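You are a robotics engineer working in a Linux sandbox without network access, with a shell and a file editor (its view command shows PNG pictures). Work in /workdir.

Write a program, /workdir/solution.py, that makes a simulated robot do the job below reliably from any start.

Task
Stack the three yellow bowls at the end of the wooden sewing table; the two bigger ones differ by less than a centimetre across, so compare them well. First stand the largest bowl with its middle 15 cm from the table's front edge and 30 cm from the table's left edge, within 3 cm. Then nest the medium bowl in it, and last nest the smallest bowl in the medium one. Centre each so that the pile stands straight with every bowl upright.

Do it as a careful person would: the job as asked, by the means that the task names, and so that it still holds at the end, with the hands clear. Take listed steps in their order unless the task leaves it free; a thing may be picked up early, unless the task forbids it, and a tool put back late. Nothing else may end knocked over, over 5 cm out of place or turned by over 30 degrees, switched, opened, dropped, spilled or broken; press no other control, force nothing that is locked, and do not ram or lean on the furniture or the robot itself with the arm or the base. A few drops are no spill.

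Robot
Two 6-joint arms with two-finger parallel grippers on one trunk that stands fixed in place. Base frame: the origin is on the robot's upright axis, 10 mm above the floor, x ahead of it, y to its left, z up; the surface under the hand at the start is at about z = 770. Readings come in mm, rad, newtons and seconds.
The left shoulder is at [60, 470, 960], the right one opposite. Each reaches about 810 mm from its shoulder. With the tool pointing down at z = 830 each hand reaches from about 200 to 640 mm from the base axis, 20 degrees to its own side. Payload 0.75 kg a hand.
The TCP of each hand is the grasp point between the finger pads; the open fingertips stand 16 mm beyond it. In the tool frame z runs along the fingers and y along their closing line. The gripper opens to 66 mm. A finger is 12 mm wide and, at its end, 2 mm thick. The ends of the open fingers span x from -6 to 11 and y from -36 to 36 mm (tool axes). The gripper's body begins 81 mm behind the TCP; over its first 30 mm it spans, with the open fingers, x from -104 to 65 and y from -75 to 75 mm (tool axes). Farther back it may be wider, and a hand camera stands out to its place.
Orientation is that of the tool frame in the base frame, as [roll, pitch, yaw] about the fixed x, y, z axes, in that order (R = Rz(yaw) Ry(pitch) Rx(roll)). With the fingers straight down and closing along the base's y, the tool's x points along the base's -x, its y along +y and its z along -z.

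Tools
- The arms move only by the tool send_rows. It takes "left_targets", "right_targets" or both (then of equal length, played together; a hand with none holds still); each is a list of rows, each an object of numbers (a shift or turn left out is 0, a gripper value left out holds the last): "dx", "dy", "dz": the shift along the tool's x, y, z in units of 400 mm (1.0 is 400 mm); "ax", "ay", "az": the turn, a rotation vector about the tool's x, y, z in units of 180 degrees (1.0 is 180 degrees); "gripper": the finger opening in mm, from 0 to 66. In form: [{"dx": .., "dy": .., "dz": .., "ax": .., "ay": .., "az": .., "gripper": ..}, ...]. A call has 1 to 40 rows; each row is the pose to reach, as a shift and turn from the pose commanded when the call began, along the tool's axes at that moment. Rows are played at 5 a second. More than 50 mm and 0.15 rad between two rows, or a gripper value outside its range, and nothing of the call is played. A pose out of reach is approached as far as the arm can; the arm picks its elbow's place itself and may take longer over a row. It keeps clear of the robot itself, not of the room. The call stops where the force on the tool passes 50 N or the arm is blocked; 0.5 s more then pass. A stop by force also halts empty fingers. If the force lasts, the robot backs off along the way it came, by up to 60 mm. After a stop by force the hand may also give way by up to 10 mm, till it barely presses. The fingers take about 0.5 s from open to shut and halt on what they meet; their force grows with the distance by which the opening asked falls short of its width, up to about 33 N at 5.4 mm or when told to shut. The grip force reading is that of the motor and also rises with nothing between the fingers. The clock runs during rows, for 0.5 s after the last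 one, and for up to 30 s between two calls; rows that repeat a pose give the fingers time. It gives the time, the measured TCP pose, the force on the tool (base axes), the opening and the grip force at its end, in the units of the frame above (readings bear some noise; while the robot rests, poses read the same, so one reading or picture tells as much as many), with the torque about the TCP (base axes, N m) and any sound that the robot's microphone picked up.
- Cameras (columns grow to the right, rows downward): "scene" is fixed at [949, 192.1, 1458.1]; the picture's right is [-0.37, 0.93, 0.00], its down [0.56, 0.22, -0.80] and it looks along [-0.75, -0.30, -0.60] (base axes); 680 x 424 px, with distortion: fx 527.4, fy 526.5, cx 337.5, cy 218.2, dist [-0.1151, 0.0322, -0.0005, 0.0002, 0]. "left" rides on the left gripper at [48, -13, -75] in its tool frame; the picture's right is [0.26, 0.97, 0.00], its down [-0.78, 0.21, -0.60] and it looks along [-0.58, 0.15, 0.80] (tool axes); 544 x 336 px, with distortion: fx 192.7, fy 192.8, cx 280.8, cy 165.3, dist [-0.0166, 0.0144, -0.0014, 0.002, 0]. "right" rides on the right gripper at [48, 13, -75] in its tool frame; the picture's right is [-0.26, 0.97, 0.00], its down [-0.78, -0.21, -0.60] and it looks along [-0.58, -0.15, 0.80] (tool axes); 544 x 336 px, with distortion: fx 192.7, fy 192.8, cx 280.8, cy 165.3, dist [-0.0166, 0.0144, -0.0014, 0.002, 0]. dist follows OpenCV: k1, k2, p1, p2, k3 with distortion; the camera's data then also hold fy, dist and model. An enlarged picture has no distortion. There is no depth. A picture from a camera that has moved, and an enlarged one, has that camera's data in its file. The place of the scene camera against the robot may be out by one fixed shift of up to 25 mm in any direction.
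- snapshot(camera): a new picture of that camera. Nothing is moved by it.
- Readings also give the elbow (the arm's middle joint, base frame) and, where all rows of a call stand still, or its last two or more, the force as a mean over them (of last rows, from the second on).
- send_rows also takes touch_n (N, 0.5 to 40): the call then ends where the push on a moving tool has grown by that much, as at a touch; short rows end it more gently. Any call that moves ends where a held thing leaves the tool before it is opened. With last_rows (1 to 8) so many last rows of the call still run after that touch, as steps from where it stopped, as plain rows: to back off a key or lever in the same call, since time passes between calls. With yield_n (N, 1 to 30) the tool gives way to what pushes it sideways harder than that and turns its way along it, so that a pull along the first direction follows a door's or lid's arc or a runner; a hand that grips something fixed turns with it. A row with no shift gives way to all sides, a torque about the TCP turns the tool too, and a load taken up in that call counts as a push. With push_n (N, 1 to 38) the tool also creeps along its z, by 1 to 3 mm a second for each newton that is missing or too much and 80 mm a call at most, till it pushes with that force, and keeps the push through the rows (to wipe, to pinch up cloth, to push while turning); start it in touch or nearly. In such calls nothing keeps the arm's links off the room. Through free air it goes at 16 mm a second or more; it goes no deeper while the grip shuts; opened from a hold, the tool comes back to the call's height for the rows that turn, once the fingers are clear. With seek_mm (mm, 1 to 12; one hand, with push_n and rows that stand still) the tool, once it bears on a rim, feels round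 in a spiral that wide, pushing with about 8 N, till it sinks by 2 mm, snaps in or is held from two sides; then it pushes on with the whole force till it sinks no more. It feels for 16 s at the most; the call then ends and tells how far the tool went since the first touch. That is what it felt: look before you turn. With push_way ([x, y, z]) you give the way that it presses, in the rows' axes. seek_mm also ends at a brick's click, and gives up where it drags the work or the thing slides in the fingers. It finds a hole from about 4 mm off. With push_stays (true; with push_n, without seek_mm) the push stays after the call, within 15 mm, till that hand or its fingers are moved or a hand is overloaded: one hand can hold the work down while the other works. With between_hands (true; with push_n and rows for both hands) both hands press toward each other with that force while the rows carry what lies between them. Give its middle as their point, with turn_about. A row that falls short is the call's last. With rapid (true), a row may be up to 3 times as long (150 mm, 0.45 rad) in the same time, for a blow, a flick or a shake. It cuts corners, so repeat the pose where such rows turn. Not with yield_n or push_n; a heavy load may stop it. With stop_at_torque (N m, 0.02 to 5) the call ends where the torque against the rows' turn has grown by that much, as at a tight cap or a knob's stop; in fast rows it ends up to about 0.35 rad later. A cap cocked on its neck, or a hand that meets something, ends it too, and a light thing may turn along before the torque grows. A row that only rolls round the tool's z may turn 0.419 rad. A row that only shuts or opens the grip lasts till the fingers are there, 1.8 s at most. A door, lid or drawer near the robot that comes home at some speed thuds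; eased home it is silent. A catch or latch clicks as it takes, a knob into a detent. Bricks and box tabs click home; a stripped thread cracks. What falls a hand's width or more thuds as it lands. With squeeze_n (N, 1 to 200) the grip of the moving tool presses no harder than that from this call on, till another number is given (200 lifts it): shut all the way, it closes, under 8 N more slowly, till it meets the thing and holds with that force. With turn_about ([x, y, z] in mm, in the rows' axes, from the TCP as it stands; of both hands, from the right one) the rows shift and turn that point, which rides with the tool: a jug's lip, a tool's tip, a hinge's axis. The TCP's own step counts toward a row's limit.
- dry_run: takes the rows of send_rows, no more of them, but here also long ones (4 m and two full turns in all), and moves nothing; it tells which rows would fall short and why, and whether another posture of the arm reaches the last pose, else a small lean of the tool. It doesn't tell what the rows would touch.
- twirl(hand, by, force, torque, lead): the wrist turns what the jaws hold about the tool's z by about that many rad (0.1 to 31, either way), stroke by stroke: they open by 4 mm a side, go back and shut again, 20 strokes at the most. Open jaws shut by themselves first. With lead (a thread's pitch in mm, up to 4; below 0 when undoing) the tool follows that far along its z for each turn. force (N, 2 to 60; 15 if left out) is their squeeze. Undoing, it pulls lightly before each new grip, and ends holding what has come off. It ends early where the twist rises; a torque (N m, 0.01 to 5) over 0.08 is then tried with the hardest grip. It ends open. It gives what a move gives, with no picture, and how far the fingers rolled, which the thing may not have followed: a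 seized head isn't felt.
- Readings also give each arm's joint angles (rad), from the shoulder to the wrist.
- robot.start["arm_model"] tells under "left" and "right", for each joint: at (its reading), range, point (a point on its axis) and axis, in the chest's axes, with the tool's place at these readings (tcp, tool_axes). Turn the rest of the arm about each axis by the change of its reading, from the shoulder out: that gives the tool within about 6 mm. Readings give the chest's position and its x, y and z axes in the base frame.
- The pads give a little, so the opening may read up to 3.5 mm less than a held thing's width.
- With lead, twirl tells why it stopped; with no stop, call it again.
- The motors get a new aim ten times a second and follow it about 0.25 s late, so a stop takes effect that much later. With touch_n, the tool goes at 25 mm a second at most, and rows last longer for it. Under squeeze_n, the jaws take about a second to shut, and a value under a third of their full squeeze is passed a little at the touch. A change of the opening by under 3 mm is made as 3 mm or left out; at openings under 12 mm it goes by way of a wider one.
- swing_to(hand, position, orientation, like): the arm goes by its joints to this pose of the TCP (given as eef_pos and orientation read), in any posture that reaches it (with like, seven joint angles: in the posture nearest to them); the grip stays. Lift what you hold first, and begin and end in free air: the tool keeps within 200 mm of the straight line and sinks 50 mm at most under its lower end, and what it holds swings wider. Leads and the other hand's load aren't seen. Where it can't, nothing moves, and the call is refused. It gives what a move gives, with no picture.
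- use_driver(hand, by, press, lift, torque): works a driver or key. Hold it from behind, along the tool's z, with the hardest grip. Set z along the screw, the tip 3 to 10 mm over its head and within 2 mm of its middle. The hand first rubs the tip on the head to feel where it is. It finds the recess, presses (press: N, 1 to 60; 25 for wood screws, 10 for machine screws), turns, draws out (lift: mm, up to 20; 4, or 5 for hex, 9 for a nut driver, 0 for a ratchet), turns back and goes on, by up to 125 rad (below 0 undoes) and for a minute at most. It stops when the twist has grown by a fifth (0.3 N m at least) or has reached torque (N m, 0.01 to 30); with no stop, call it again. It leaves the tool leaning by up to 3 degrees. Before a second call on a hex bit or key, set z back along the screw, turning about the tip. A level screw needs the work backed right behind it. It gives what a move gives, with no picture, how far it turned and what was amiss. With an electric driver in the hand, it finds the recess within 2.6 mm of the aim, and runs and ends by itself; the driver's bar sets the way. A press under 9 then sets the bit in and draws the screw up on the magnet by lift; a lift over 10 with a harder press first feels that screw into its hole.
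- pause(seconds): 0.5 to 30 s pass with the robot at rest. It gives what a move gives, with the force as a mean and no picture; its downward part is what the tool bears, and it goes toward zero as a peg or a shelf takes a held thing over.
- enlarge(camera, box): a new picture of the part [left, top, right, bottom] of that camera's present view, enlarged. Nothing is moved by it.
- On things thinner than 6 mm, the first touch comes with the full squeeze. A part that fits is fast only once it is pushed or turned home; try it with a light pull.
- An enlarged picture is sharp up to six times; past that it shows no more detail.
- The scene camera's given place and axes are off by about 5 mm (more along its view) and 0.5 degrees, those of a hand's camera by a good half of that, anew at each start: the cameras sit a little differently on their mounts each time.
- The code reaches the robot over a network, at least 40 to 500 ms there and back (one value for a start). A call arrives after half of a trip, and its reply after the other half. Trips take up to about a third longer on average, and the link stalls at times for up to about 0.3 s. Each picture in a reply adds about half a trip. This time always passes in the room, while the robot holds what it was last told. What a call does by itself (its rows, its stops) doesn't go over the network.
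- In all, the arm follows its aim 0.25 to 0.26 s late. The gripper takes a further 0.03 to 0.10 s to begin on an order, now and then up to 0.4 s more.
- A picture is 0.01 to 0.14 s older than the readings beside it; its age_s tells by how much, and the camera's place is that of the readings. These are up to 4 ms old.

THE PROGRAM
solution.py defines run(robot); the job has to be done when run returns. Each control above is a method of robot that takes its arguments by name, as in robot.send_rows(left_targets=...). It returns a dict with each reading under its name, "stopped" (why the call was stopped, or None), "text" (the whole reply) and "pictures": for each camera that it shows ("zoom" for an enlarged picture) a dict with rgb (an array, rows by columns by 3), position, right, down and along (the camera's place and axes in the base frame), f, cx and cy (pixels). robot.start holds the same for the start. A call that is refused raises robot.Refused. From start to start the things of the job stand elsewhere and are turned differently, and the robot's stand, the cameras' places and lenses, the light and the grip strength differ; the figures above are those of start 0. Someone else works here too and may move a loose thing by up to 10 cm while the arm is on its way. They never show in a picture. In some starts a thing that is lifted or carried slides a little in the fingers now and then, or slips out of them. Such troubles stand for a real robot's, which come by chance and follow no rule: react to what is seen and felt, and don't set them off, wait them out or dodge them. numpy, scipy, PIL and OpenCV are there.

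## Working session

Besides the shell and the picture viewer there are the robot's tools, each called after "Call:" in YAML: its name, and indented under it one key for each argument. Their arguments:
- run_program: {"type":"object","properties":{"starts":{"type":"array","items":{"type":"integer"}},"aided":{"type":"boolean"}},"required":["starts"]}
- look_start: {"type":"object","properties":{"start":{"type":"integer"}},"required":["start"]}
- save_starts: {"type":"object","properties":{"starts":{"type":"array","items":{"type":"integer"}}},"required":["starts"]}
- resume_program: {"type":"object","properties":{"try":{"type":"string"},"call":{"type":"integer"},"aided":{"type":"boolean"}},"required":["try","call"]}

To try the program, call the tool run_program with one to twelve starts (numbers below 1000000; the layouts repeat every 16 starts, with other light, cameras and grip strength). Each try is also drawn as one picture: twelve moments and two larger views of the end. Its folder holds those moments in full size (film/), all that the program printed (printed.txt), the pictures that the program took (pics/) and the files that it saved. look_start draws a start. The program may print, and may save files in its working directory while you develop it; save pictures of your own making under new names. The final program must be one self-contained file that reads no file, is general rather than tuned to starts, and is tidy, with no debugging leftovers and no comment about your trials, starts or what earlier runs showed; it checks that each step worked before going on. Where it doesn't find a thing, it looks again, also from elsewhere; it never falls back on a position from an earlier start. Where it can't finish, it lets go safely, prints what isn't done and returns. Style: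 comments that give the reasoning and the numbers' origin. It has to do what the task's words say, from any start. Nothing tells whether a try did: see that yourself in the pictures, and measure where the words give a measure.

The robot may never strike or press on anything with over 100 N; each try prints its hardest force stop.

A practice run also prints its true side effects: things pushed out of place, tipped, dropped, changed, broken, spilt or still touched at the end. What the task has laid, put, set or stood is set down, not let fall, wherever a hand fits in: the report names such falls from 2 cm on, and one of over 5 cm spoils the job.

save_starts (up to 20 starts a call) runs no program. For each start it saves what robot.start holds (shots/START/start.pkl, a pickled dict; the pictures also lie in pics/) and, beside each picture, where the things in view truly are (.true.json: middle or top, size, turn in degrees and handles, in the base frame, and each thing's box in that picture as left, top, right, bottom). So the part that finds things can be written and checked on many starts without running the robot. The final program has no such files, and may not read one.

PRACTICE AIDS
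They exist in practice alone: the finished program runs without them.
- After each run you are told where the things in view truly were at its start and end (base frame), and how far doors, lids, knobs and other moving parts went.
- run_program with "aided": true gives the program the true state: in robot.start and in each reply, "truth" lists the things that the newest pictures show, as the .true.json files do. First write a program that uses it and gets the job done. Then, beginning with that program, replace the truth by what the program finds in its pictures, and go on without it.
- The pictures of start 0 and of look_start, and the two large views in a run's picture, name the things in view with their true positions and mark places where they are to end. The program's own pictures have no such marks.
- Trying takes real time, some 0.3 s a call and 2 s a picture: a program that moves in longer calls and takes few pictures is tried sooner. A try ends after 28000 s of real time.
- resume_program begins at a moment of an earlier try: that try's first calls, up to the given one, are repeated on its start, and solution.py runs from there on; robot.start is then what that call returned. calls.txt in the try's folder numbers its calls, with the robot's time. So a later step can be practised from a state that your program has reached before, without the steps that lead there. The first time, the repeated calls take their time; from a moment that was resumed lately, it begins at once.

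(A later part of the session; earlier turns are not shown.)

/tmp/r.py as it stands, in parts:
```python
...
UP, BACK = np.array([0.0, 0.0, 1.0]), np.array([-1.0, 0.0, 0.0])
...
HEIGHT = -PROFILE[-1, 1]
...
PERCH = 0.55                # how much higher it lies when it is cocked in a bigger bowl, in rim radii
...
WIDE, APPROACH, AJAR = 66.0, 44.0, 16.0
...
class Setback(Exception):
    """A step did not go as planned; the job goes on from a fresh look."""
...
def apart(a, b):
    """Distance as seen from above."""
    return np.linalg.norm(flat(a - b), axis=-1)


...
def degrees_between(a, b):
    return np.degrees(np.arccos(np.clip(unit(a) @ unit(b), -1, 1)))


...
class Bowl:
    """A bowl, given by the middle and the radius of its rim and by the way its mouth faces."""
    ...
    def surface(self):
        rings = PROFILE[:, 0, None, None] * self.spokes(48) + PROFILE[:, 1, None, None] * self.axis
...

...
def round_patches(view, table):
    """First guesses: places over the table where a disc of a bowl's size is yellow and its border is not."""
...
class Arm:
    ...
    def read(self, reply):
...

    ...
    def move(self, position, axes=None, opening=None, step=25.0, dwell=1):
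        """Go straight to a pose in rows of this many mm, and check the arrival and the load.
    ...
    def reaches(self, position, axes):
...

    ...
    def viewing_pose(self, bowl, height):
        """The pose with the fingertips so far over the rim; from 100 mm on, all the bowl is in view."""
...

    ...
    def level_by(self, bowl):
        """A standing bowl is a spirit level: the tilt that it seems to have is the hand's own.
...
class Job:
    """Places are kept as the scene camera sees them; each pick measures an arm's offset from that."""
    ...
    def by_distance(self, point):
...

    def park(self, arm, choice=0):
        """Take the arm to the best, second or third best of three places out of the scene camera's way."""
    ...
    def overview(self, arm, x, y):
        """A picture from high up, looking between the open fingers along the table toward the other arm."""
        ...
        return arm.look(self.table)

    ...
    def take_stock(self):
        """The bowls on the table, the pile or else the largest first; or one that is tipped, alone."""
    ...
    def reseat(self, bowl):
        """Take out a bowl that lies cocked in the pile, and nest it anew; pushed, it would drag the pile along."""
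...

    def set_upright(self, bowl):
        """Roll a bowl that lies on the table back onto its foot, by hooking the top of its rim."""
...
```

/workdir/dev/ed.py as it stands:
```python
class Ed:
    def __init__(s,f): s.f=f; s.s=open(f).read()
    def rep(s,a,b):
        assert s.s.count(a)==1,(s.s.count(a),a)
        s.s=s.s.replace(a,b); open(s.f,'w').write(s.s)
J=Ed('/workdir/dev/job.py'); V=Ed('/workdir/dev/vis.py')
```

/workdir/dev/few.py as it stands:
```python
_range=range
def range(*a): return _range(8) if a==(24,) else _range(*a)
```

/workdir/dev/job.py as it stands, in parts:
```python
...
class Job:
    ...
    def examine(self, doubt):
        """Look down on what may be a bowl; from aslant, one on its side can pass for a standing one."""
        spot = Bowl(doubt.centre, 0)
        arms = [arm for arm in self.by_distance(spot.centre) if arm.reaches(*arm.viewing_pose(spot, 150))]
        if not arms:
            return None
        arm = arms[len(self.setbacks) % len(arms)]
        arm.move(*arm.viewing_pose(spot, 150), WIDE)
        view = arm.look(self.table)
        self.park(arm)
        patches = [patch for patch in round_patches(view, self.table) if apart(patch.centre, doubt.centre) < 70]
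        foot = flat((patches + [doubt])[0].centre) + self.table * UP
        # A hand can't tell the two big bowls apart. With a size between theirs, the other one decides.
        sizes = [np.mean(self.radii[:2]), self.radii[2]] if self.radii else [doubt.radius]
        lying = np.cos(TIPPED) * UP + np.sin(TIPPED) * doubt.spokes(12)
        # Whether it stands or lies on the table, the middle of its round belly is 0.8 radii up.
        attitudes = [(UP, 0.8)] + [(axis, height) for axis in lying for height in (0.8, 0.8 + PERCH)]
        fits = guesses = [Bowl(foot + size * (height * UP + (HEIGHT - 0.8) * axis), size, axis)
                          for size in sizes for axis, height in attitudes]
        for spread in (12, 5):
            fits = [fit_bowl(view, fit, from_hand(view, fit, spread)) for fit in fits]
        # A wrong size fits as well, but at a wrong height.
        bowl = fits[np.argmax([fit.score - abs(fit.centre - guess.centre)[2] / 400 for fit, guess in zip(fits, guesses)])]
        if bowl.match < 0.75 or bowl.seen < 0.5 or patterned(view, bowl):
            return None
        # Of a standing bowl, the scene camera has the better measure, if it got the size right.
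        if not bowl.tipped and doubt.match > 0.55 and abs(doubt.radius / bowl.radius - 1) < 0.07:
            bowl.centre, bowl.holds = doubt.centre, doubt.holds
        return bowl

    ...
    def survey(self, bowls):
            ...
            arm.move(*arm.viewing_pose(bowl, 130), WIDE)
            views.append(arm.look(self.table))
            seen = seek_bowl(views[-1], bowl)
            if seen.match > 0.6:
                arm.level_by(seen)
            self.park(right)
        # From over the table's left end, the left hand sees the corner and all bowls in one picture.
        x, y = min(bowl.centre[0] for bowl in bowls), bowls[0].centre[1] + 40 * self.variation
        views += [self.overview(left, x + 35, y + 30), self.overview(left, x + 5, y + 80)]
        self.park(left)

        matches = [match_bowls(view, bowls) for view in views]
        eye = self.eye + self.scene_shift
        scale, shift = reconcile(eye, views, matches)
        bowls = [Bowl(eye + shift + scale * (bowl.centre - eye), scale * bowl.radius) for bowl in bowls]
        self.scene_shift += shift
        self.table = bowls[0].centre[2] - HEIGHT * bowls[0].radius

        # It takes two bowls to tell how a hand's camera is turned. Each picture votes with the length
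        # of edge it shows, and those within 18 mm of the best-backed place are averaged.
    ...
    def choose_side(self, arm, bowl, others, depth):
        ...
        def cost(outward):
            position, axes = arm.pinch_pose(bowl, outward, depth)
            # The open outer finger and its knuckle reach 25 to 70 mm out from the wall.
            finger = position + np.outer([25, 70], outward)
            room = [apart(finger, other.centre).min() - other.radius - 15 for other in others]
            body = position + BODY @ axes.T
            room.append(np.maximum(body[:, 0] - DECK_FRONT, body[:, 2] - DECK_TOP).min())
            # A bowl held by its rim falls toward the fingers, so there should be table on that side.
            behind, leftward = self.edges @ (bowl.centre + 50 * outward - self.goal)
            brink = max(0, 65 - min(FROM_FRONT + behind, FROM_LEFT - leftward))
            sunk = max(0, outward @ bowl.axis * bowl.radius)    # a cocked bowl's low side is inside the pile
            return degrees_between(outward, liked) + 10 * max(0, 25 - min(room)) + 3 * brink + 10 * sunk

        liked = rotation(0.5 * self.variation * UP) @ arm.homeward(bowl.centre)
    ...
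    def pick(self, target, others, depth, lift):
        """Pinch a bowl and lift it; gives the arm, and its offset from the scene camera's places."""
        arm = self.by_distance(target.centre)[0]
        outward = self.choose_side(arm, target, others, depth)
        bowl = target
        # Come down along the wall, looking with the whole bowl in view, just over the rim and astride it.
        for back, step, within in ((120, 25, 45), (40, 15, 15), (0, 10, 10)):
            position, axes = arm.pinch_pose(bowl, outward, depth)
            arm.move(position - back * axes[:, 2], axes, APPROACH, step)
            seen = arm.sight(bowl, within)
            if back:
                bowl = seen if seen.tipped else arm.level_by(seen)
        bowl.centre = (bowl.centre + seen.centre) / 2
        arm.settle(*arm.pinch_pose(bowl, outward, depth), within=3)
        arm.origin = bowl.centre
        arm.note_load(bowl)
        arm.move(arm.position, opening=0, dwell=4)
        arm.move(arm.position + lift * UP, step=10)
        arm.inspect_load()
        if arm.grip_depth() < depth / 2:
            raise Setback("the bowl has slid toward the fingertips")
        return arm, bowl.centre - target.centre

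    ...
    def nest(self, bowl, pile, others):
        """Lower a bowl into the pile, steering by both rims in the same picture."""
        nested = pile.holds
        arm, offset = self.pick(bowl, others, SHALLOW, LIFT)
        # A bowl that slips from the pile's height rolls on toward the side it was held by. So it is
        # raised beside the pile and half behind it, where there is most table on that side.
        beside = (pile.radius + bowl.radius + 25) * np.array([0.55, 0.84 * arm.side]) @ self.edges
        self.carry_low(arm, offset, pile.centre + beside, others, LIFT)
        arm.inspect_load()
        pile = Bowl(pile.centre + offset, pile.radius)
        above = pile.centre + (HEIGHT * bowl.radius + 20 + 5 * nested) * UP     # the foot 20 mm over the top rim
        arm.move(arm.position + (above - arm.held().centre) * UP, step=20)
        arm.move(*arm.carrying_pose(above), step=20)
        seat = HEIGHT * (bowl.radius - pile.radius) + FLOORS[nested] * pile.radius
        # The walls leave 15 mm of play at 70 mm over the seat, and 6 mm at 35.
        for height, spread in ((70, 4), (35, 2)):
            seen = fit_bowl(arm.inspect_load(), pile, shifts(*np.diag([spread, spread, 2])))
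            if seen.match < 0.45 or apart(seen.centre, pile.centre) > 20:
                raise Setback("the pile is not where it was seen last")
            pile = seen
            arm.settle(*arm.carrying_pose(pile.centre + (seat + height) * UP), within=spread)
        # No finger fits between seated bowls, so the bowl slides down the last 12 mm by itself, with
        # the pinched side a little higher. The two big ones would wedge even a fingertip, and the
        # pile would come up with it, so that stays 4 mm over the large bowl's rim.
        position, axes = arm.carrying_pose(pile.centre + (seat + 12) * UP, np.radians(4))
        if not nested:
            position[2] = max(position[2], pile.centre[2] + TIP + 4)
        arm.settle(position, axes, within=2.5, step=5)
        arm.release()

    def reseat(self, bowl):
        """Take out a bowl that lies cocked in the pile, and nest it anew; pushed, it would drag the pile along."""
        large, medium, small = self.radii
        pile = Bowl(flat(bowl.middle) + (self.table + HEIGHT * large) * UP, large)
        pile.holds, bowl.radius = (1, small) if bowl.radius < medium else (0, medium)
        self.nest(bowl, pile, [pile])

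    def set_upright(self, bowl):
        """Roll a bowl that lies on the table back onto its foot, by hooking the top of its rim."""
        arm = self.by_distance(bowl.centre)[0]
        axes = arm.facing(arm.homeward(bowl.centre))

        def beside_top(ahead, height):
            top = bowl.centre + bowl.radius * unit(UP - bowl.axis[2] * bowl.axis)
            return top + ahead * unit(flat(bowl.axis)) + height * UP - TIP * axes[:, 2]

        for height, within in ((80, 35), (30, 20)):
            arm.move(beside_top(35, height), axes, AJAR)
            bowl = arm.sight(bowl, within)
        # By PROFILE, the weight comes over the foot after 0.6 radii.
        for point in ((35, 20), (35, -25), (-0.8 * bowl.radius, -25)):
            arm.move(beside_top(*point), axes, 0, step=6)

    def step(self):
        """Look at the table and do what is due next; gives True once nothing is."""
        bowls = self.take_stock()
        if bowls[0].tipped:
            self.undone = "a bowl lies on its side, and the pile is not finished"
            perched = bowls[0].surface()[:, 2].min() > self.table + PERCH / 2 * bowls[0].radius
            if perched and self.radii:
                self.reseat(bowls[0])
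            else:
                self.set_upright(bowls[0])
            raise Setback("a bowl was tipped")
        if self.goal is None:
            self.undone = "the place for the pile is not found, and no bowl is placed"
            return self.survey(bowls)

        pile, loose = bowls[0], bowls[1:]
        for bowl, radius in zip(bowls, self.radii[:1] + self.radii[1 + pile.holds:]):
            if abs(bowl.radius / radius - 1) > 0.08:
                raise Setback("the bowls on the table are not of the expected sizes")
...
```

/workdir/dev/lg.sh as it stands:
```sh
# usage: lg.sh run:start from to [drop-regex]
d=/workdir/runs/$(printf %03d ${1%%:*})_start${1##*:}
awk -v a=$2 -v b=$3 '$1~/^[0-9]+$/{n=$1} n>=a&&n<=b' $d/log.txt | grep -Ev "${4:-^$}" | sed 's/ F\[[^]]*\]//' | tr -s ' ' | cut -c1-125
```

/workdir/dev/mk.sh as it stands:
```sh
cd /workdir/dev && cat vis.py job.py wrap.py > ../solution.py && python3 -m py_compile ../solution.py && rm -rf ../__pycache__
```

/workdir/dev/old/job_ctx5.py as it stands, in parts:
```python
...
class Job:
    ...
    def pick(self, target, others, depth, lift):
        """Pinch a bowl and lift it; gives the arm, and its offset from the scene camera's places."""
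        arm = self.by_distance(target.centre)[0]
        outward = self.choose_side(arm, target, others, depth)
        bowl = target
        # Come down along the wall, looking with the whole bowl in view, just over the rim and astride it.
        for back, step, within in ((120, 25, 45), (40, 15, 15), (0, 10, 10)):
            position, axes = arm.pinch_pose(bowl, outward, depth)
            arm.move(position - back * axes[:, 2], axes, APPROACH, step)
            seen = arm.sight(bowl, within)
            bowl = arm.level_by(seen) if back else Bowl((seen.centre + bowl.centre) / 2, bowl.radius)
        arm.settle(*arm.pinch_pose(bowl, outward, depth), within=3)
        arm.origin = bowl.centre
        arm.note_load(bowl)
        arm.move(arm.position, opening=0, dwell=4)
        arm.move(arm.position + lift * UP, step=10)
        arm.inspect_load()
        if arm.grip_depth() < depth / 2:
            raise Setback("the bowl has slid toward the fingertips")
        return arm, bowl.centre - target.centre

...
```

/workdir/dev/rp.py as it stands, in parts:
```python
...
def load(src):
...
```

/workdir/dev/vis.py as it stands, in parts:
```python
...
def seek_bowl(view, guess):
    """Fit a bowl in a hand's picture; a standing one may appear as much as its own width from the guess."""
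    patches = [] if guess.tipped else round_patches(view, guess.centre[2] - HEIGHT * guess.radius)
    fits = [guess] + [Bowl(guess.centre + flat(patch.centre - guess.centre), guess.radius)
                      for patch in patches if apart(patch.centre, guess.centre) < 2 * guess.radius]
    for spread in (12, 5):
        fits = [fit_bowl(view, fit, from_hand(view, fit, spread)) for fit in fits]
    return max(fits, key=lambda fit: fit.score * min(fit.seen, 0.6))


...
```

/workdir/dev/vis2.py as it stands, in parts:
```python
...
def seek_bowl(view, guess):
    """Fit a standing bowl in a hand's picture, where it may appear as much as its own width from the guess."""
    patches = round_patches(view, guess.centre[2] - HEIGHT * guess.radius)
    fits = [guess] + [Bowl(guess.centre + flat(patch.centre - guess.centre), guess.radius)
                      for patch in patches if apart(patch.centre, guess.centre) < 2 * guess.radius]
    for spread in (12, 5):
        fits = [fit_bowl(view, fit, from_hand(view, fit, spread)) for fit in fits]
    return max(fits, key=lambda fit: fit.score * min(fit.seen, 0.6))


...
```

View /workdir/dev/a.png

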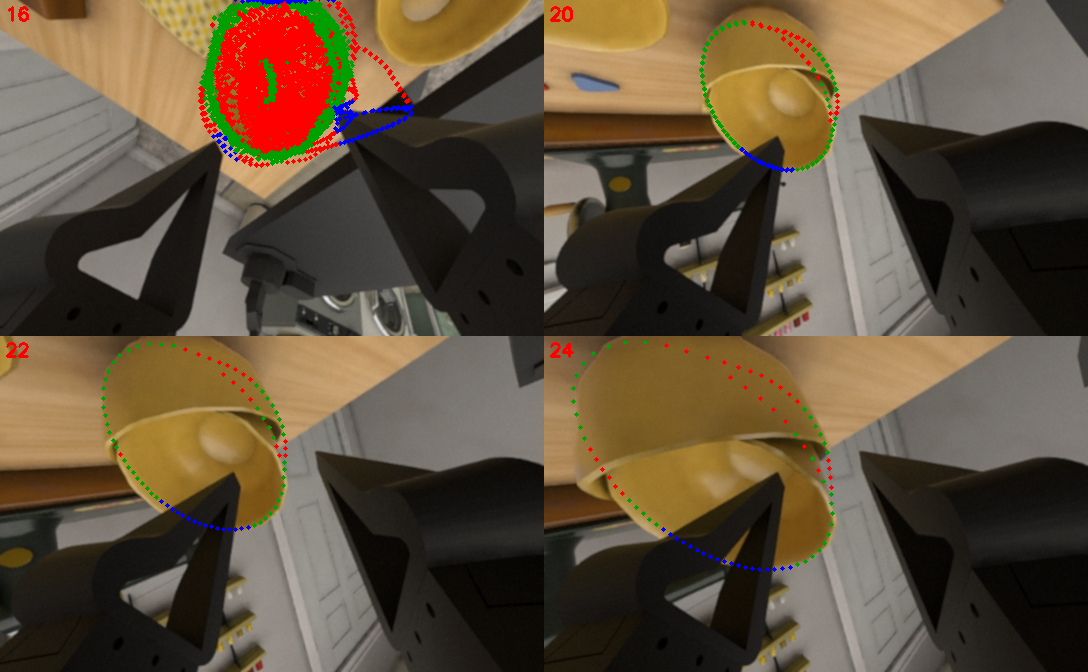

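```bash
cd /workdir/dev && python3 - <<'E'
from ed import *
J.rep('''            if back:
                bowl = seen if seen.tipped else arm.level_by(seen)
        bowl.centre = (bowl.centre + seen.centre) / 2
''','''            bowl = arm.level_by(seen) if back else Bowl((seen.centre + bowl.centre) / 2, bowl.radius)
''')
J.rep('''            sunk = max(0, outward @ bowl.axis * bowl.radius)    # a cocked bowl's low side is inside the pile
            return degrees_between(outward, liked) + 10 * max(0, 25 - min(room)) + 3 * brink + 10 * sunk
''','''            return degrees_between(outward, liked) + 10 * max(0, 25 - min(room)) + 3 * brink
''')
a=J.s.index('    def reseat'); b=J.s.index('    def set_upright')
J.rep(J.s[a:b],'')
J.rep('''            perched = bowls[0].surface()[:, 2].min() > self.table + PERCH / 2 * bowls[0].radius
            if perched and self.radii:
                self.reseat(bowls[0])
            else:
                self.set_upright(bowls[0])
''','''            self.set_upright(bowls[0])
''')
J.rep('''        """Roll a bowl that lies on the table back onto its foot, by hooking the top of its rim."""
''','''        """Roll a bowl that lies on the table back onto its foot, by hooking the top of its rim."""
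        if bowl.surface()[:, 2].min() > self.table + PERCH / 2 * bowl.radius:
            raise Setback("a bowl is wedged askew in another, and would drag that along")
''')
V.rep('''    """Fit a bowl in a hand's picture; a standing one may appear as much as its own width from the guess."""
    patches = [] if guess.tipped else round_patches(view, guess.centre[2] - HEIGHT * guess.radius)
''','''    """Fit a standing bowl in a hand's picture, where it may appear as much as its own width from the guess."""
    patches = round_patches(view, guess.centre[2] - HEIGHT * guess.radius)
''')
E
ls ../runs | grep -E "^01[0-6]" | tr '\n' ' '; grep SURVEY ../runs/011_start6/log.txt; python3 mkrun.py 11:6 few.py
```

```text
010_start0 010_start1 010_start2 010_start3 010_start4 010_start5 011_start10 011_start11 011_start12 011_start13 011_start14 011_start15 011_start6 011_start7 011_start8 011_start9 012_start10 013_start10 014_start10 014_start12 014_start14 014_start6 014_start68 015_start12 015_start46 015_start68 015_start73 016_start68 SURVEY goal [409.8  -7.9 776.6] radii [76.6 72.8 58.1] shift [-1.2  2.2 -5.9]
```

Call:
resume_program:
  try: "011_start6"
  call: 29
  aided: true

```text
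start 6: the program ran to its end; ended at 206 s after 124 calls; force stops 0; side effects: none; picture: runs/029_start6/film.png
truly, at the start (base frame, mm): large bowl middle [473.0, -211.0, 829.0], turned 84.0 degrees; sewing table top top [402.0, -1119.0, 784.0], turned -96.0 degrees; medium bowl middle [442.0, 195.0, 827.0], turned -168.0 degrees; small bowl middle [322.0, -179.0, 818.0], turned 87.0 degrees; marking chalk middle [562.0, -232.0, 788.0], turned 43.0 degrees; coat button middle [574.0, -292.0, 787.0], turned -73.0 degrees; pattern weight middle [570.0, -332.0, 803.0], turned 84.0 degrees; hem piece middle [600.0, -31.0, 785.0], its own corners [[674.0, -114.0, 785.0], [693.0, 22.0, 786.0], [528.0, 48.0, 786.0], [509.0, -88.0, 786.0]], 100% lying open
truly, at the end (base frame, mm): large bowl middle [407.0, -7.0, 829.0], turned 96.0 degrees; sewing table top top [402.0, -1119.0, 784.0], turned -96.0 degrees; medium bowl middle [407.0, -7.0, 836.0], turned -161.0 degrees; small bowl middle [408.0, -3.0, 832.0], turned 52.0 degrees; pattern weight middle [556.0, -452.0, 803.0], turned 84.0 degrees; pattern weight middle [583.0, -394.0, 803.0], turned 84.0 degrees; pattern weight middle [570.0, -332.0, 803.0], turned 84.0 degrees; tracing sheet middle [559.0, -613.0, 785.0], its own corners [[640.0, -692.0, 785.0], [656.0, -553.0, 785.0], [477.0, -533.0, 785.0], [461.0, -672.0, 785.0]], 100% lying open; coat button middle [574.0, -292.0, 787.0], turned -73.0 degrees; marking chalk middle [562.0, -232.0, 788.0], turned 43.0 degrees
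truly, parts that move: hand crank machine crank turns from 0 (shut) to 360 (open) degrees: 0 at the start, 0 to 0 on the way, 0 at the end; light pad key slides from 0 (shut) to 3 (open) mm: -0 at the start, -0 to -0 on the way, -0 at the end; hand crank machine bobbin drawer slides from 0 (shut) to 55 (open) mm: 0 at the start, 0 to 0 on the way, 0 at the end; hand crank machine needle bar slides from 0 (shut) to 24 (open) mm: 0 at the start, 0 to 0 on the way, 0 at the end; hand crank machine presser foot slides from 0 (shut) to 13 (open) mm: 0 at the start, 0 to 0 on the way, 0 at the end; hand crank machine feed dog slides from -3 (shut) to 3 (open) mm: 0 at the start, 0 to 0 on the way, 0 at the end; zippers drawer slides from 0 (shut) to 328 (open) mm: 0 at the start, 0 to 0 on the way, 0 at the end; hand crank machine foot lever turns from 0 (shut) to 50 (open) degrees: 0 at the start, 0 to 0 on the way, 0 at the end
Setback: a bowl was tipped.
Setback: the bowl is not where it was seen last.
Done: the three bowls stand nested at their place.
```

```bash
cd /workdir/dev && sh lg.sh 29:6 1 60 'park|settle|release|seek' | grep -E "examine|sight|stock|TRUE" | head -14; sh mk.sh
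```

```text
 15 t64 r examine<_e n20 at [ 439 -219 1021] err [ 0.7 -3.4 -7.7] w65.8 
 17 fit examine [ 470. -181. 868.4] R74.7 axis [57.6 54.8 60.6] d [-2. 12.3 1.1] m0.85 s0.95
 stock [([470, -181], 74.7, 0, True)]
 19 fit sight [ 467.6 -177.9 868.2] R74.7 tilt [33.1 31.1] d [-2.4 3.1 -0.2] m0.87 s0.66 l err [-12.4 11.6 0.8]
 21 fit sight [ 470.7 -183.4 866.9] R74.7 tilt [33.8 30.6] d [ 3.1 -5.5 -1.3] m0.94 s0.53 l err [-9.9 6.5 -0.3]
 TRUE l [ 417 -263 829] tilt 0 foot 784 R 74.0
 stock [([418, -266], 76.5, 0, False), ([441, 202], 72.8, 0, False), ([320, -179], 58.1, 0, False)]
 36 fit sight [ 422. -269. 866.5] R76.6 tilt [-0.6 0.1] d [ 1.6 -2.5 -0.8] m0.91 s0.71 l err [ 5.5 -6.1 -7. ]
 38 fit sight [ 424.5 -271.7 867.3] R76.6 tilt [-0.6 0.6] d [ 2.6 -2.7 1.3] m0.88 s0.57 l err [ 7.9 -9.2 -6.1]
 TRUE l [ 411 -260 858] tilt 2 foot 813 R 74.0
 TRUE s [ 315 -174 818] tilt 0 foot 785 R 56.25
 TRUE l [410 -12 912] tilt 3 foot 867 R 74.0
 TRUE l [404 -8 830] tilt 2 foot 785 R 74.0
 TRUE l [405 -8 829] tilt 0 foot 784 R 74.0
```

Call:
run_program:
  starts: [21,19,30,92,83]
  aided: true

```text
start 21: the program ran to its end; ended at 153 s after 98 calls; force stops 0; side effects: none; picture: runs/030_start21/film.png
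truly, at the start (base frame, mm): large bowl middle [487.0, -152.0, 834.0], turned 91.0 degrees; sewing table top top [534.0, -1061.0, 788.0], turned -89.0 degrees; medium bowl middle [377.0, 230.0, 832.0], turned 109.0 degrees; small bowl middle [322.0, -202.0, 822.0], turned -104.0 degrees; hem piece middle [590.0, 43.0, 789.0], its own corners [[675.0, -30.0, 789.0], [676.0, 108.0, 789.0], [509.0, 112.0, 789.0], [508.0, -25.0, 790.0]], 100% lying open; marking chalk middle [579.0, -161.0, 792.0], turned -129.0 degrees
truly, at the end (base frame, mm): large bowl middle [399.0, 37.0, 834.0], turned 95.0 degrees; medium bowl middle [399.0, 37.0, 841.0], turned 94.0 degrees; small bowl middle [401.0, 41.0, 837.0], turned -137.0 degrees; pattern weight middle [602.0, -380.0, 807.0], turned 91.0 degrees; pattern weight middle [621.0, -319.0, 807.0], turned 91.0 degrees; tracing sheet middle [625.0, -539.0, 789.0], its own corners [[716.0, -608.0, 788.0], [713.0, -468.0, 788.0], [533.0, -471.0, 788.0], [536.0, -611.0, 789.0]], 100% lying open; pattern weight middle [599.0, -260.0, 807.0], turned 91.0 degrees; coat button middle [599.0, -219.0, 790.0], turned -65.0 degrees
truly, parts that move: hand crank machine crank turns from 0 (shut) to 360 (open) degrees: 0 at the start, 0 to 0 on the way, 0 at the end; hand crank machine bobbin drawer slides from 0 (shut) to 55 (open) mm: 0 at the start, 0 to 0 on the way, 0 at the end
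SURVEY goal [399.   38.4 789.6] radii [75.6 72.1 57.2] shift [ 3.5 16.1 -5.8]
Done: the three bowls stand nested at their place.

start 19: the program ran to its end; ended at 138 s after 110 calls; force stops 0; side effects: none; picture: runs/030_start19/film.png
truly, at the start (base frame, mm): large bowl middle [532.0, -122.0, 818.0], turned 95.0 degrees; sewing table top top [641.0, -1026.0, 774.0], turned -85.0 degrees; medium bowl middle [394.0, 255.0, 816.0], turned 126.0 degrees; small bowl middle [368.0, -194.0, 807.0], turned -148.0 degrees; hem piece middle [621.0, 79.0, 775.0], its own corners [[711.0, 12.0, 775.0], [702.0, 150.0, 776.0], [535.0, 142.0, 775.0], [544.0, 5.0, 776.0]], 100% lying open
truly, at the end (base frame, mm): large bowl middle [438.0, 69.0, 818.0], turned 93.0 degrees; sewing table top top [641.0, -1026.0, 774.0], turned -85.0 degrees; medium bowl middle [437.0, 69.0, 825.0], turned 120.0 degrees; small bowl middle [439.0, 73.0, 821.0], turned 171.0 degrees; pattern weight middle [661.0, -342.0, 793.0], turned 95.0 degrees
truly, parts that move: hand crank machine crank turns from 0 (shut) to 360 (open) degrees: 0 at the start, 0 to 0 on the way, 0 at the end; light pad key slides from 0 (shut) to 3 (open) mm: -0 at the start, -0 to -0 on the way, -0 at the end; hand crank machine bobbin drawer slides from 0 (shut) to 55 (open) mm: 0 at the start, 0 to 0 on the way, 0 at the end; hand crank machine needle bar slides from 0 (shut) to 24 (open) mm: 0 at the start, 0 to 0 on the way, 0 at the end; hand crank machine feed dog slides from -3 (shut) to 3 (open) mm: 0 at the start, 0 to 0 on the way, 0 at the end; hand crank machine foot lever turns from 0 (shut) to 50 (open) degrees: 0 at the start, 0 to 0 on the way, 0 at the end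; hand crank machine presser foot slides from 0 (shut) to 13 (open) mm: 0 at the start, 0 to 0 on the way, 0 at the end
SURVEY goal [435.9  60.7 774.4] radii [72.9 69.5 55.1] shift [ 4.1  8.4 -7.8]
Setback: the bowl is not where it was seen last.
Done: the three bowls stand nested at their place.

start 30: the program ran to its end; ended at 137 s after 101 calls; force stops 0; side effects: none; picture: runs/030_start30/film.png
truly, at the start (base frame, mm): large bowl middle [488.0, -178.0, 831.0], turned 93.0 degrees; sewing table top top [568.0, -1085.0, 787.0], turned -87.0 degrees; medium bowl middle [376.0, 204.0, 829.0], turned -152.0 degrees; small bowl middle [321.0, -161.0, 820.0], turned 71.0 degrees; marking chalk middle [574.0, -179.0, 791.0], turned -127.0 degrees; coat button middle [602.0, -240.0, 789.0], turned 116.0 degrees; pattern weight middle [604.0, -282.0, 806.0], turned 93.0 degrees; hem piece middle [584.0, 20.0, 787.0], its own corners [[672.0, -49.0, 787.0], [668.0, 89.0, 788.0], [501.0, 87.0, 788.0], [505.0, -51.0, 788.0]], 100% lying open; pattern weight middle [628.0, -340.0, 806.0], turned 93.0 degrees
truly, at the end (base frame, mm): large bowl middle [396.0, 8.0, 831.0], turned 119.0 degrees; sewing table top top [568.0, -1085.0, 787.0], turned -87.0 degrees; medium bowl middle [396.0, 8.0, 838.0], turned -162.0 degrees; small bowl middle [393.0, 8.0, 834.0], turned 28.0 degrees; pattern weight middle [611.0, -401.0, 806.0], turned 93.0 degrees; pattern weight middle [628.0, -340.0, 806.0], turned 93.0 degrees; pattern weight middle [604.0, -282.0, 806.0], turned 93.0 degrees; tracing sheet middle [640.0, -560.0, 787.0], its own corners [[733.0, -625.0, 787.0], [726.0, -485.0, 787.0], [546.0, -495.0, 787.0], [553.0, -635.0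, 787.0]], 100% lying open; coat button middle [602.0, -240.0, 789.0], turned 116.0 degrees; marking chalk middle [574.0, -179.0, 791.0], turned -127.0 degrees
truly, parts that move: hand crank machine crank turns from 0 (shut) to 360 (open) degrees: 0 at the start, 0 to 0 on the way, 0 at the end; hand crank machine bobbin drawer slides from 0 (shut) to 55 (open) mm: 0 at the start, 0 to 0 on the way, 0 at the end; light pad key slides from 0 (shut) to 3 (open) mm: -0 at the start, -0 to -0 on the way, -0 at the end; hand crank machine foot lever turns from 0 (shut) to 50 (open) degrees: 0 at the start, 0 to 0 on the way, 0 at the end; hand crank machine needle bar slides from 0 (shut) to 24 (open) mm: 0 at the start, 0 to 0 on the way, 0 at the end
SURVEY goal [393.5   6.5 785. ] radii [74.8 71.6 56.7] shift [-4.8 -1.4 -9.7]
Done: the three bowls stand nested at their place.

start 92: the program ran to its end; ended at 146 s after 113 calls; force stops 0; side effects: none; picture: runs/030_start92/film.png
truly, at the start (base frame, mm): large bowl middle [445.0, -220.0, 830.0], turned 90.0 degrees; sewing table top top [474.0, -1130.0, 786.0], turned -90.0 degrees; medium bowl middle [351.0, 174.0, 828.0], turned 154.0 degrees; small bowl middle [288.0, -182.0, 819.0], turned 176.0 degrees; marking chalk middle [536.0, -231.0, 790.0], turned -131.0 degrees; coat button middle [555.0, -289.0, 788.0], turned 113.0 degrees; hem piece middle [552.0, -28.0, 786.0], its own corners [[635.0, -102.0, 786.0], [639.0, 36.0, 787.0], [472.0, 43.0, 787.0], [468.0, -94.0, 787.0]], 100% lying open; pattern weight middle [555.0, -330.0, 805.0], turned 90.0 degrees; pattern weight middle [575.0, -390.0, 805.0], turned 90.0 degrees
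truly, at the end (base frame, mm): large bowl middle [367.0, -23.0, 830.0], turned 114.0 degrees; sewing table top top [474.0, -1130.0, 786.0], turned -90.0 degrees; medium bowl middle [367.0, -23.0, 837.0], turned 136.0 degrees; small bowl middle [368.0, -21.0, 833.0], turned 163.0 degrees; pattern weight middle [555.0, -450.0, 805.0], turned 90.0 degrees; pattern weight middle [555.0, -330.0, 805.0], turned 90.0 degrees; pattern weight middle [575.0, -390.0, 805.0], turned 90.0 degrees; coat button middle [555.0, -289.0, 788.0], turned 113.0 degrees; marking chalk middle [536.0, -231.0, 790.0], turned -131.0 degrees; tracing sheet middle [575.0, -610.0, 786.0], its own corners [[664.0, -680.0, 786.0], [665.0, -540.0, 786.0], [485.0, -540.0, 786.0], [484.0, -680.0, 786.0]], 100% lying open
truly, parts that move: hand crank machine crank turns from 0 (shut) to 360 (open) degrees: 0 at the start, 0 to 0 on the way, 0 at the end; hand crank machine bobbin drawer slides from 0 (shut) to 55 (open) mm: 0 at the start, 0 to 0 on the way, 0 at the end; light pad key slides from 0 (shut) to 3 (open) mm: -0 at the start, -0 to -0 on the way, -0 at the end; hand crank machine needle bar slides from 0 (shut) to 24 (open) mm: 0 at the start, 0 to 0 on the way, 0 at the end; hand crank machine foot lever turns from 0 (shut) to 50 (open) degrees: 0 at the start, 0 to 0 on the way, 0 at the end; hand crank machine presser foot slides from 0 (shut) to 13 (open) mm: 0 at the start, 0 to 0 on the way, 0 at the end
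SURVEY goal [366.  -29.4 786.2] radii [73.9 70.6 56. ] shift [-4.  11.3 -9.8]
Setback: the bowl is not where it was seen last.
Done: the three bowls stand nested at their place.

start 83: the program ran to its end; ended at 172 s after 101 calls; force stops 0; side effects: none; picture: runs/030_start83/film.png
truly, at the start (base frame, mm): large bowl middle [532.0, -122.0, 818.0], turned 95.0 degrees; medium bowl middle [394.0, 255.0, 816.0], turned 126.0 degrees; small bowl middle [368.0, -194.0, 807.0], turned -148.0 degrees; quilt square middle [691.0, -718.0, 775.0], its own corners [[771.0, -790.0, 776.0], [762.0, -643.0, 775.0], [615.0, -648.0, 775.0], [624.0, -795.0, 775.0]], 100% lying open
truly, at the end (base frame, mm): large bowl middle [434.0, 64.0, 818.0], turned 95.0 degrees; sewing table top top [641.0, -1026.0, 774.0], turned -85.0 degrees; medium bowl middle [434.0, 64.0, 825.0], turned 121.0 degrees; small bowl middle [437.0, 66.0, 821.0], turned 172.0 degrees
truly, parts that move: hand crank machine crank turns from 0 (shut) to 360 (open) degrees: 0 at the start, 0 to 0 on the way, 0 at the end; light pad key slides from 0 (shut) to 3 (open) mm: -0 at the start, -0 to -0 on the way, -0 at the end; hand crank machine bobbin drawer slides from 0 (shut) to 55 (open) mm: 0 at the start, 0 to 0 on the way, 0 at the end; hand crank machine foot lever turns from 0 (shut) to 50 (open) degrees: 0 at the start, 0 to 0 on the way, 0 at the end; hand crank machine presser foot slides from 0 (shut) to 13 (open) mm: 0 at the start, 0 to 0 on the way, 0 at the end
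SURVEY goal [432.9  59.2 775.1] radii [73.5 69.7 55.9] shift [-6.6  4.6 -7.8]
Done: the three bowls stand nested at their place.
```

```bash
cd /workdir/dev && python3 summ.py 30; for s in 21 19 30 92 83; do grep -c examine ../runs/030_start$s/log.txt; done | tr '\n' ' '; ls ../runs/030_start21; sh lg.sh 30:83 0 101 'TRUE|fit|depth|corner|stock' | awk '{print $1,$2,$4}' | tr '\n' ';'
```

```text
19: L/M 1.049 goal(5,1) pile (3,8) (6,9) (7,10) fall m14/5° s11/4° end 12 (1,0) (4,0) ['bowl is not where it was seen ']
21: L/M 1.049 goal(-3,0) pile (-4,3) (-2,0) (-5,0) fall m17/3° s11/4° end 5 (0,1) (4,1) 
30: L/M 1.045 goal(2,2) pile (1,3) (2,2) (2,2) fall m18/7° s20/5° end 3 (0,0) (3,0) 
83: L/M 1.055 goal(4,0) pile (6,6) (5,5) (3,5) fall m17/7° s12/4° end 6 (0,1) (4,1) 
92: L/M 1.047 goal(2,0) pile (6,7) (6,5) (2,7) fall m12/3° m3/0° s11/5° end 8 (0,0) (2,0) ['bowl is not where it was seen ']
0 0 0 0 0 calls.txt
film
film.png
log.pkl
log.txt
pics
printed.txt
solution.py
7 t15 survey<_s;9 t19 park<survey;10 t21 survey<_s;12 t25 overview<survey;14 t28 overview<survey;16 t31 park<survey;SURVEY goal 59.2;23 t41 pick<stand;25 t44 pick<stand;27 t47 pick<stand;29 t50 pick<stand;30 t52 pick<stand;32 t56 carry_low<stand;34 t58 settle<stand;35 t60 stand<step;37 t63 release<release;38 t66 release<release;46 t78 pick<nest;48 t81 pick<nest;50 t84 pick<nest;52 t87 pick<nest;53 t89 pick<nest;55 t92 carry_low<nest;57 t95 nest<step;58 t98 nest<step;60 t100 settle<nest;62 t103 settle<nest;63 t105 settle<nest;65 t108 release<release;66 t111 release<release;73 t124 pick<nest;75 t127 pick<nest;77 t130 pick<nest;79 t133 pick<nest;80 t135 pick<nest;82 t139 carry_low<nest;84 t142 nest<step;85 t145 nest<step;87 t148 settle<nest;89 t150 settle<nest;90 t152 settle<nest;91 t153 settle<nest;92 t155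 settle<nest;93 t157 settle<nest;94 t158 settle<nest;96 t161 release<release;97 t164 release<release;Done: the bowls;
```

View /workdir/runs/030_start21/film.png

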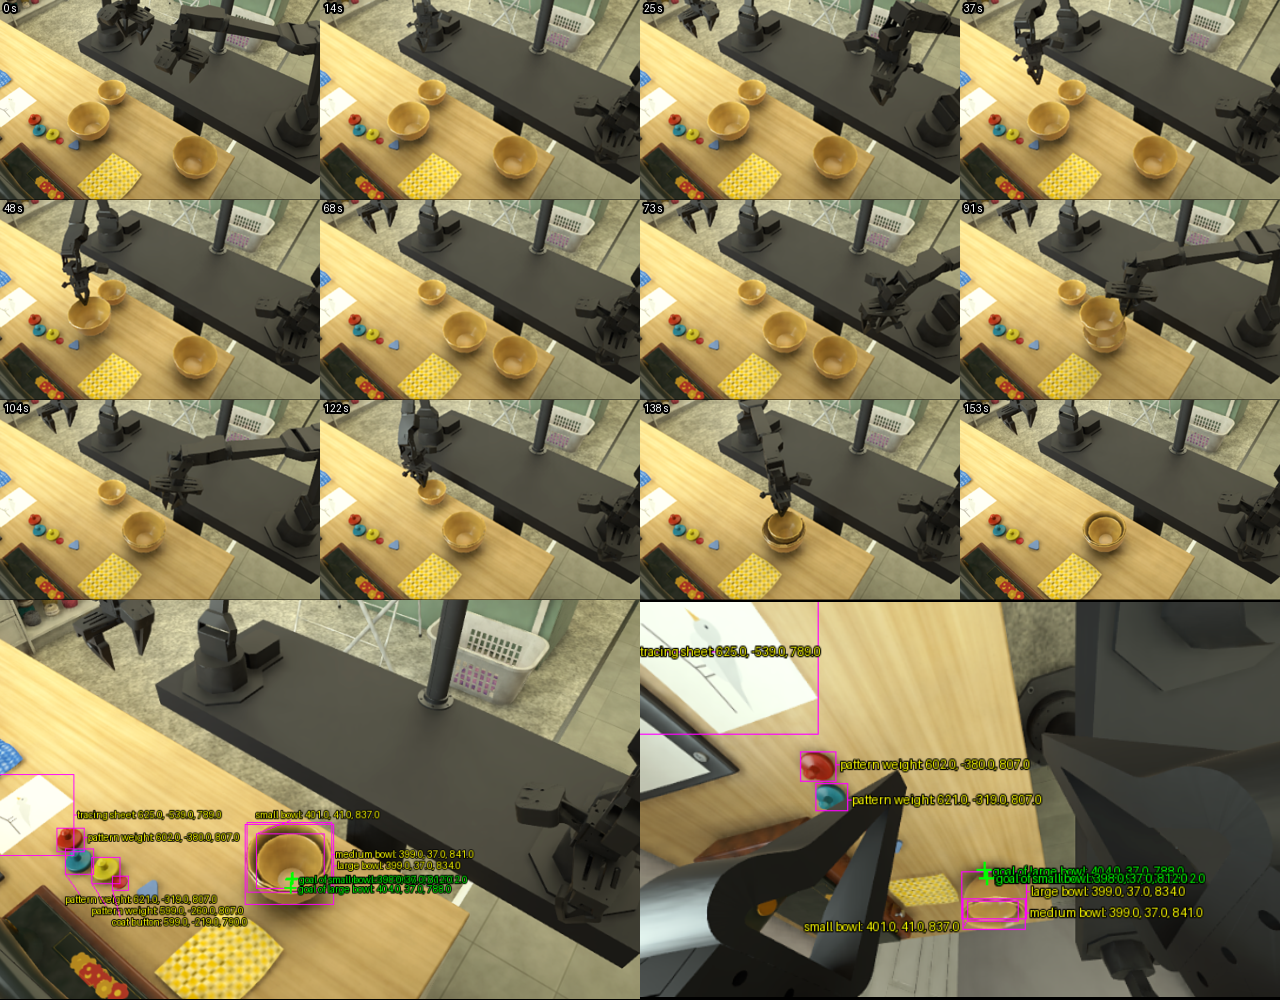

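```bash
cd /workdir/dev && sh lg.sh 30:30 58 101 'park|close_up|pick|sight|seek|depth' | awk '!(/inspect_load/ && n++%2)' | cut -c1-110; python3 summ.py 17 19 | grep -o "fall.*end"
```

```text
 58 fit inspect_load [472.1 148.8 906.4] R71.6 tilt [1.7 2.9] d [ 0.8 0.8 -5.9] m0.74 s0.52 m err [ -0.1 -10.3
 59 t78 l nest<step n5 at [419 190 982] err [ 1.7 0.2 -3.9] w3.3 
 60 t80 l nest<step n9 at [349 56 993] err [-0.2 1.3 5. ] w3.3 
 TRUE m [386 11 947] tilt 4 foot 904 R 69.75
 61 fit inspect_load [389.7 0.2 990. ] R71.6 tilt [ 0.5 -0.8] d [ 0.8 -0. -6.7] m0.74 s0.56 m err [ 3.4 -10.2 
 61 fit nest [397. 1.9 877.3] R74.8 tilt [0. 0.] d [ 6. 4.3 -0.2] m0.91 s0.31 l err [ 2. -7.1 2.9]
 62 t82 l settle<nest n5 at [353 56 954] err [-2.8 -1.3 -1.3] w3.3 
 TRUE m [393 13 908] tilt 3 foot 865 R 69.75
 63 fit inspect_load [393.8 0.5 951. ] R71.6 tilt [ 0.2 -0.6] d [ 1.2 0.3 -6.9] m0.73 s0.58 m err [ 0.6 -12. 1
 63 fit nest [395.4 0.7 877.3] R74.8 tilt [0. 0.] d [-1.6 -1.3 0. ] m0.95 s0.29 l err [ 0.4 -8.3 2.9]
 64 t84 l settle<nest n4 at [354 57 923] err [ 0.4 -0.7 -1.8] w3.3 
 65 t86 l settle<nest n5 at [356 54 910] err [ 1.1 -0.6 3. ] w3.3 
 66 t87 l settle<nest n2 at [355 54 907] err [ 0.1 -0.7 -0.1] w3.3 
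 TRUE m [393 14 856] tilt 7 foot 813 R 69.75
 68 t89 l release<release n5 at [356 54 907] err [ 0.4 -0.4 0.3] w16.3 
 69 t91 l release<release n8 at [355 56 955] err [ 1.6 0. -1.9] w16.3 
 TRUE l [396 8 831] tilt 0 foot 786 R 73.75
 TRUE m [396 8 838] tilt 0 foot 795 R 69.75
 stock [([393, 6], 75.3, 1, False), ([319, -164], 56.7, 0, False)]
 TRUE s [ 325 -162 846] tilt 1 foot 813 R 56.25
 84 fit inspect_load [ 328.1 -161. 878.4] R56.7 tilt [1. 0.1] d [ 4.8 -0.3 -6.2] m0.90 s0.60 s err [ 2.5 1. -0
 85 t114 r carry_low<nest n13 at [ 449 -150 884] err [ 1.9 -2.8 -0.9] w4.8 
 TRUE s [ 494 -120 852] tilt 2 foot 819 R 56.25
 86 fit inspect_load [ 493.7 -120.2 885.1] R56.7 tilt [-0.4 0.6] d [ 2.4 -4.3 -4.3] m0.94 s0.58 s err [-0. -0.
 87 t117 r nest<step n6 at [ 449 -149 963] err [-0.6 0.7 -4.4] w4.8 
 88 t119 r nest<step n9 at [363 -34 969] err [-0.5 -2. 1.3] w4.8 
 TRUE s [398 7 937] tilt 2 foot 904 R 56.25
 89 fit inspect_load [396.8 7.2 969.5] R56.7 tilt [-0.5 0.2] d [ 3.4 -3. -5. ] m0.86 s0.58 s err [-1. 0.1 -0.2
 89 fit nest [392.7 12.3 876.5] R74.8 tilt [0. 0.] d [-4.9 3.7 -0.3] m0.88 s0.33 l err [-3.3 4.3 2.1]
 90 t121 r settle<nest n5 at [358 -30 940] err [-0.2 -1. 0.1] w4.8 
 TRUE s [393 11 907] tilt 2 foot 874 R 56.25
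 91 fit inspect_load [392.6 11.3 938.8] R56.7 tilt [0.1 0.6] d [ 3.6 -3.1 -5.7] m0.96 s0.58 s err [-0.5 -0.1 -
 91 fit nest [392.7 12.1 876.6] R74.8 tilt [0. 0.] d [ 0. -0.2 0.1] m0.94 s0.24 l err [-3.3 4.1 2.2]
 92 t123 r settle<nest n5 at [356 -29 908] err [-1.5 1.8 0.2] w4.8 
 93 t124 r settle<nest n2 at [358 -30 908] err [-0.1 0.5 -0.1] w4.8 
 94 t126 r settle<nest n5 at [360 -27 890] err [1.1 1.7 1.2] w4.8 
 TRUE s [393 12 854] tilt 5 foot 821 R 56.25
 96 t128 r release<release n5 at [362 -25 892] err [1.2 1.6 2.4] w15.9 
 97 t130 r release<release n8 at [359 -31 941] err [ 0.2 -2. -0.9] w15.9 
 TRUE s [393 8 834] tilt 0 foot 801 R 56.25
 stock [([393, 6], 75.4, 2, False)]
Done: the three bowls stand nested at their place.
fall m14/3° s13/7° end
fall m18/6° s11/6° end
fall m7/4° s11/5° end
fall l4/1° m16/4° s14/6° end
fall l14/8° m14/4° s3/6° end
fall m16/5° s14/4° end
fall m12/5° s8/6° end
fall m10/6° s15/6° end
fall end
fall m12/5° s14/4° end
fall m16/4° s9/6° end
fall m14/5° s16/5° end
fall l6/1° m9/4° s11/5° end
```

```bash
cd /workdir/dev && cat > t24.py <<'E'
import pickle,glob,numpy as np
np.set_printoptions(precision=0,suppress=True)
for d in sorted(glob.glob('/workdir/runs/0[123]*')):
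    try: L=pickle.load(open(d+'/log.pkl','rb')); txt=open(d+'/log.txt').read().split('\n')
    except Exception: continue
    if L[0][2]['t']>1: continue
    T={}; last={}
    for i,(n,kw,r) in enumerate(L):
        if r.get('pictures') and r.get('truth'):
            for t in r['truth']:
                if 'centre' not in t: continue
                k=t['name']; c=np.array(t['centre'],float)
                if not k.endswith('bowl') and k not in('marking chalk','coat button','hem piece'): continue
                if k in T and np.linalg.norm(c-T[k])>25:
                    P=[min(np.linalg.norm(np.array(x[2][h+'_eef_pos'])-T[k]) for h in('left','right')) for x in L[last[k]:i+1] if 'left_eef_pos' in x[2]]
                    shut=any(x[2].get(h+'_grip_width',66)<12 for x in L[max(0,last[k]-2):i+1] for h in('left','right'))
                    if not shut:
                        before=[min(np.linalg.norm(np.array(x[2][h+'_eef_pos'])-T[k]) for h in('left','right')) for x in L[:last[k]+1] if 'left_eef_pos' in x[2]]
                        who=[l.split()[3] for l in txt if len(l.split())>4 and l.split()[0].isdigit() and last[k]<int(l.split()[0])<=i and l.split()[1][0]=='t']
                        print(d[14:],k[:5],last[k],i,(c-T[k])[:2],'min before',round(min(before)),'now',np.array(P)[-2:],who[-1:])
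                T[k]=c; last[k]=i
E
python3 t24.py
```

```text
010_start2 large 19 21 [-20. -85.] min before 180 now [101.] ['pick<stack']
010_start3 large 19 21 [-61.  23.] min before 181 now [105.] ['pick<stack']
010_start4 large 19 21 [ 19. -47.] min before 170 now [102.] ['pick<stack']
010_start5 large 20 22 [-12. -69.] min before 178 now [110.] ['pick<stack']
011_start14 large 19 21 [-41. -59.] min before 172 now [103.] ['pick<stand']
011_start15 large 19 21 [ -1. -85.] min before 175 now [100.] ['pick<stand']
011_start9 large 19 21 [ -7. -72.] min before 176 now [109.] ['pick<stand']
014_start14 large 24 26 [-38. -91.] min before 173 now [106.] ['pick<stand']
015_start46 large 44 46 [-27. -44.] min before 167 now [107.] ['pick<stand']
015_start73 large 27 29 [-25. -41.] min before 179 now [102.] ['pick<stand']
017_start28 small 75 77 [-10. -63.] min before 117 now [89.] ['pick<nest']
019_start23 large 39 41 [-12. -97.] min before 85 now [105.] ['pick<stand']
019_start24 large 24 26 [-33. -72.] min before 184 now [113.] ['pick<stand']
019_start25 small 79 81 [ 64. -67.] min before 121 now [97.] ['pick<nest']
030_start19 large 25 27 [-31. -45.] min before 179 now [104.] ['pick<stand']
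030_start92 large 24 26 [-45. -78.] min before 175 now [99.] ['pick<stand']
```

```bash
cd /workdir/dev && python3 - <<'E'
from ed import *
J.rep('''        spot = Bowl(doubt.centre, 0)
        arms = [arm for arm in self.by_distance(spot.centre) if arm.reaches(*arm.viewing_pose(spot, 150))]
        if not arms:
            return None
        arm = arms[len(self.setbacks) % len(arms)]
        arm.move(*arm.viewing_pose(spot, 150), WIDE)
''','''        arm = self.by_distance(doubt.centre)[0]
        pose = arm.viewing_pose(Bowl(doubt.centre, 0), 150 + 20 * self.variation)
        if not arm.reaches(*pose):
            return None
        arm.move(*pose, WIDE)
''')
J.rep('''self.overview(left, x + 5, y + 80)]
        self.park(left)
''','''self.overview(left, x + 5, y + 80)]
        if any(min(apart(bowl.centre, other.centre) for other in bowls) > 8 for bowl in self.take_stock()):
            raise Setback("a bowl was moved while it served as a landmark")
''')
J.rep("slides down the last 12 mm","slides down the last 10 mm")
J.rep("(seat + 12) * UP","(seat + 10) * UP")
E
cat > shiftgoal.py <<'E'
_range=range
def range(*a): return _range(6) if a==(24,) else _range(*a)
_j2=Job.__init__
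def _j3(s,robot):
    _j2(s,robot); s.goal=s.goal+SHIFT
Job.__init__=_j3
E
(cat shiftgoal.py; echo "SHIFT=[-12,-22,0]") > /tmp/p.py; python3 mkrun.py 30:30 /tmp/p.py
```

```text
(no output)
```

Call:
resume_program:
  try: "030_start30"
  call: 99
  aided: true

```text
start 30: the program ran to its end; ended at 204 s after 45 calls; force stops 0; side effects: none; picture: runs/031_start30/film.png
truly, at the start (base frame, mm): large bowl middle [488.0, -178.0, 831.0], turned 93.0 degrees; sewing table top top [568.0, -1085.0, 787.0], turned -87.0 degrees; medium bowl middle [376.0, 204.0, 829.0], turned -152.0 degrees; small bowl middle [321.0, -161.0, 820.0], turned 71.0 degrees; marking chalk middle [574.0, -179.0, 791.0], turned -127.0 degrees; coat button middle [602.0, -240.0, 789.0], turned 116.0 degrees; pattern weight middle [604.0, -282.0, 806.0], turned 93.0 degrees; hem piece middle [584.0, 20.0, 787.0], its own corners [[672.0, -49.0, 787.0], [668.0, 89.0, 788.0], [501.0, 87.0, 788.0], [505.0, -51.0, 788.0]], 100% lying open; pattern weight middle [628.0, -340.0, 806.0], turned 93.0 degrees
truly, at the end (base frame, mm): large bowl middle [394.0, -12.0, 831.0], turned 95.0 degrees; sewing table top top [568.0, -1085.0, 787.0], turned -87.0 degrees; medium bowl middle [394.0, -12.0, 838.0], turned 173.0 degrees; small bowl middle [393.0, -13.0, 834.0], turned 3.0 degrees; pattern weight middle [611.0, -401.0, 806.0], turned 93.0 degrees; pattern weight middle [628.0, -340.0, 806.0], turned 93.0 degrees; pattern weight middle [604.0, -282.0, 806.0], turned 93.0 degrees; tracing sheet middle [640.0, -560.0, 787.0], its own corners [[733.0, -625.0, 787.0], [726.0, -485.0, 787.0], [546.0, -495.0, 787.0], [553.0, -635.0, 787.0]], 100% lying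 open; coat button middle [602.0, -240.0, 789.0], turned 116.0 degrees; marking chalk middle [574.0, -179.0, 791.0], turned -127.0 degrees
truly, parts that move: hand crank machine crank turns from 0 (shut) to 360 (open) degrees: 0 at the start, 0 to 0 on the way, 0 at the end; hand crank machine bobbin drawer slides from 0 (shut) to 55 (open) mm: 0 at the start, 0 to 0 on the way, 0 at the end; light pad key slides from 0 (shut) to 3 (open) mm: -0 at the start, -0 to -0 on the way, -0 at the end; hand crank machine foot lever turns from 0 (shut) to 50 (open) degrees: 0 at the start, 0 to 0 on the way, 0 at the end; hand crank machine needle bar slides from 0 (shut) to 24 (open) mm: 0 at the start, 0 to 0 on the way, 0 at the end; hand crank machine presser foot slides from 0 (shut) to 13 (open) mm: 0 at the start, 0 to 0 on the way, 0 at the end
Setback: the bowl is not where it was seen last.
Setback: the bowl is not where it was seen last.
Done: the three bowls stand nested at their place.
```

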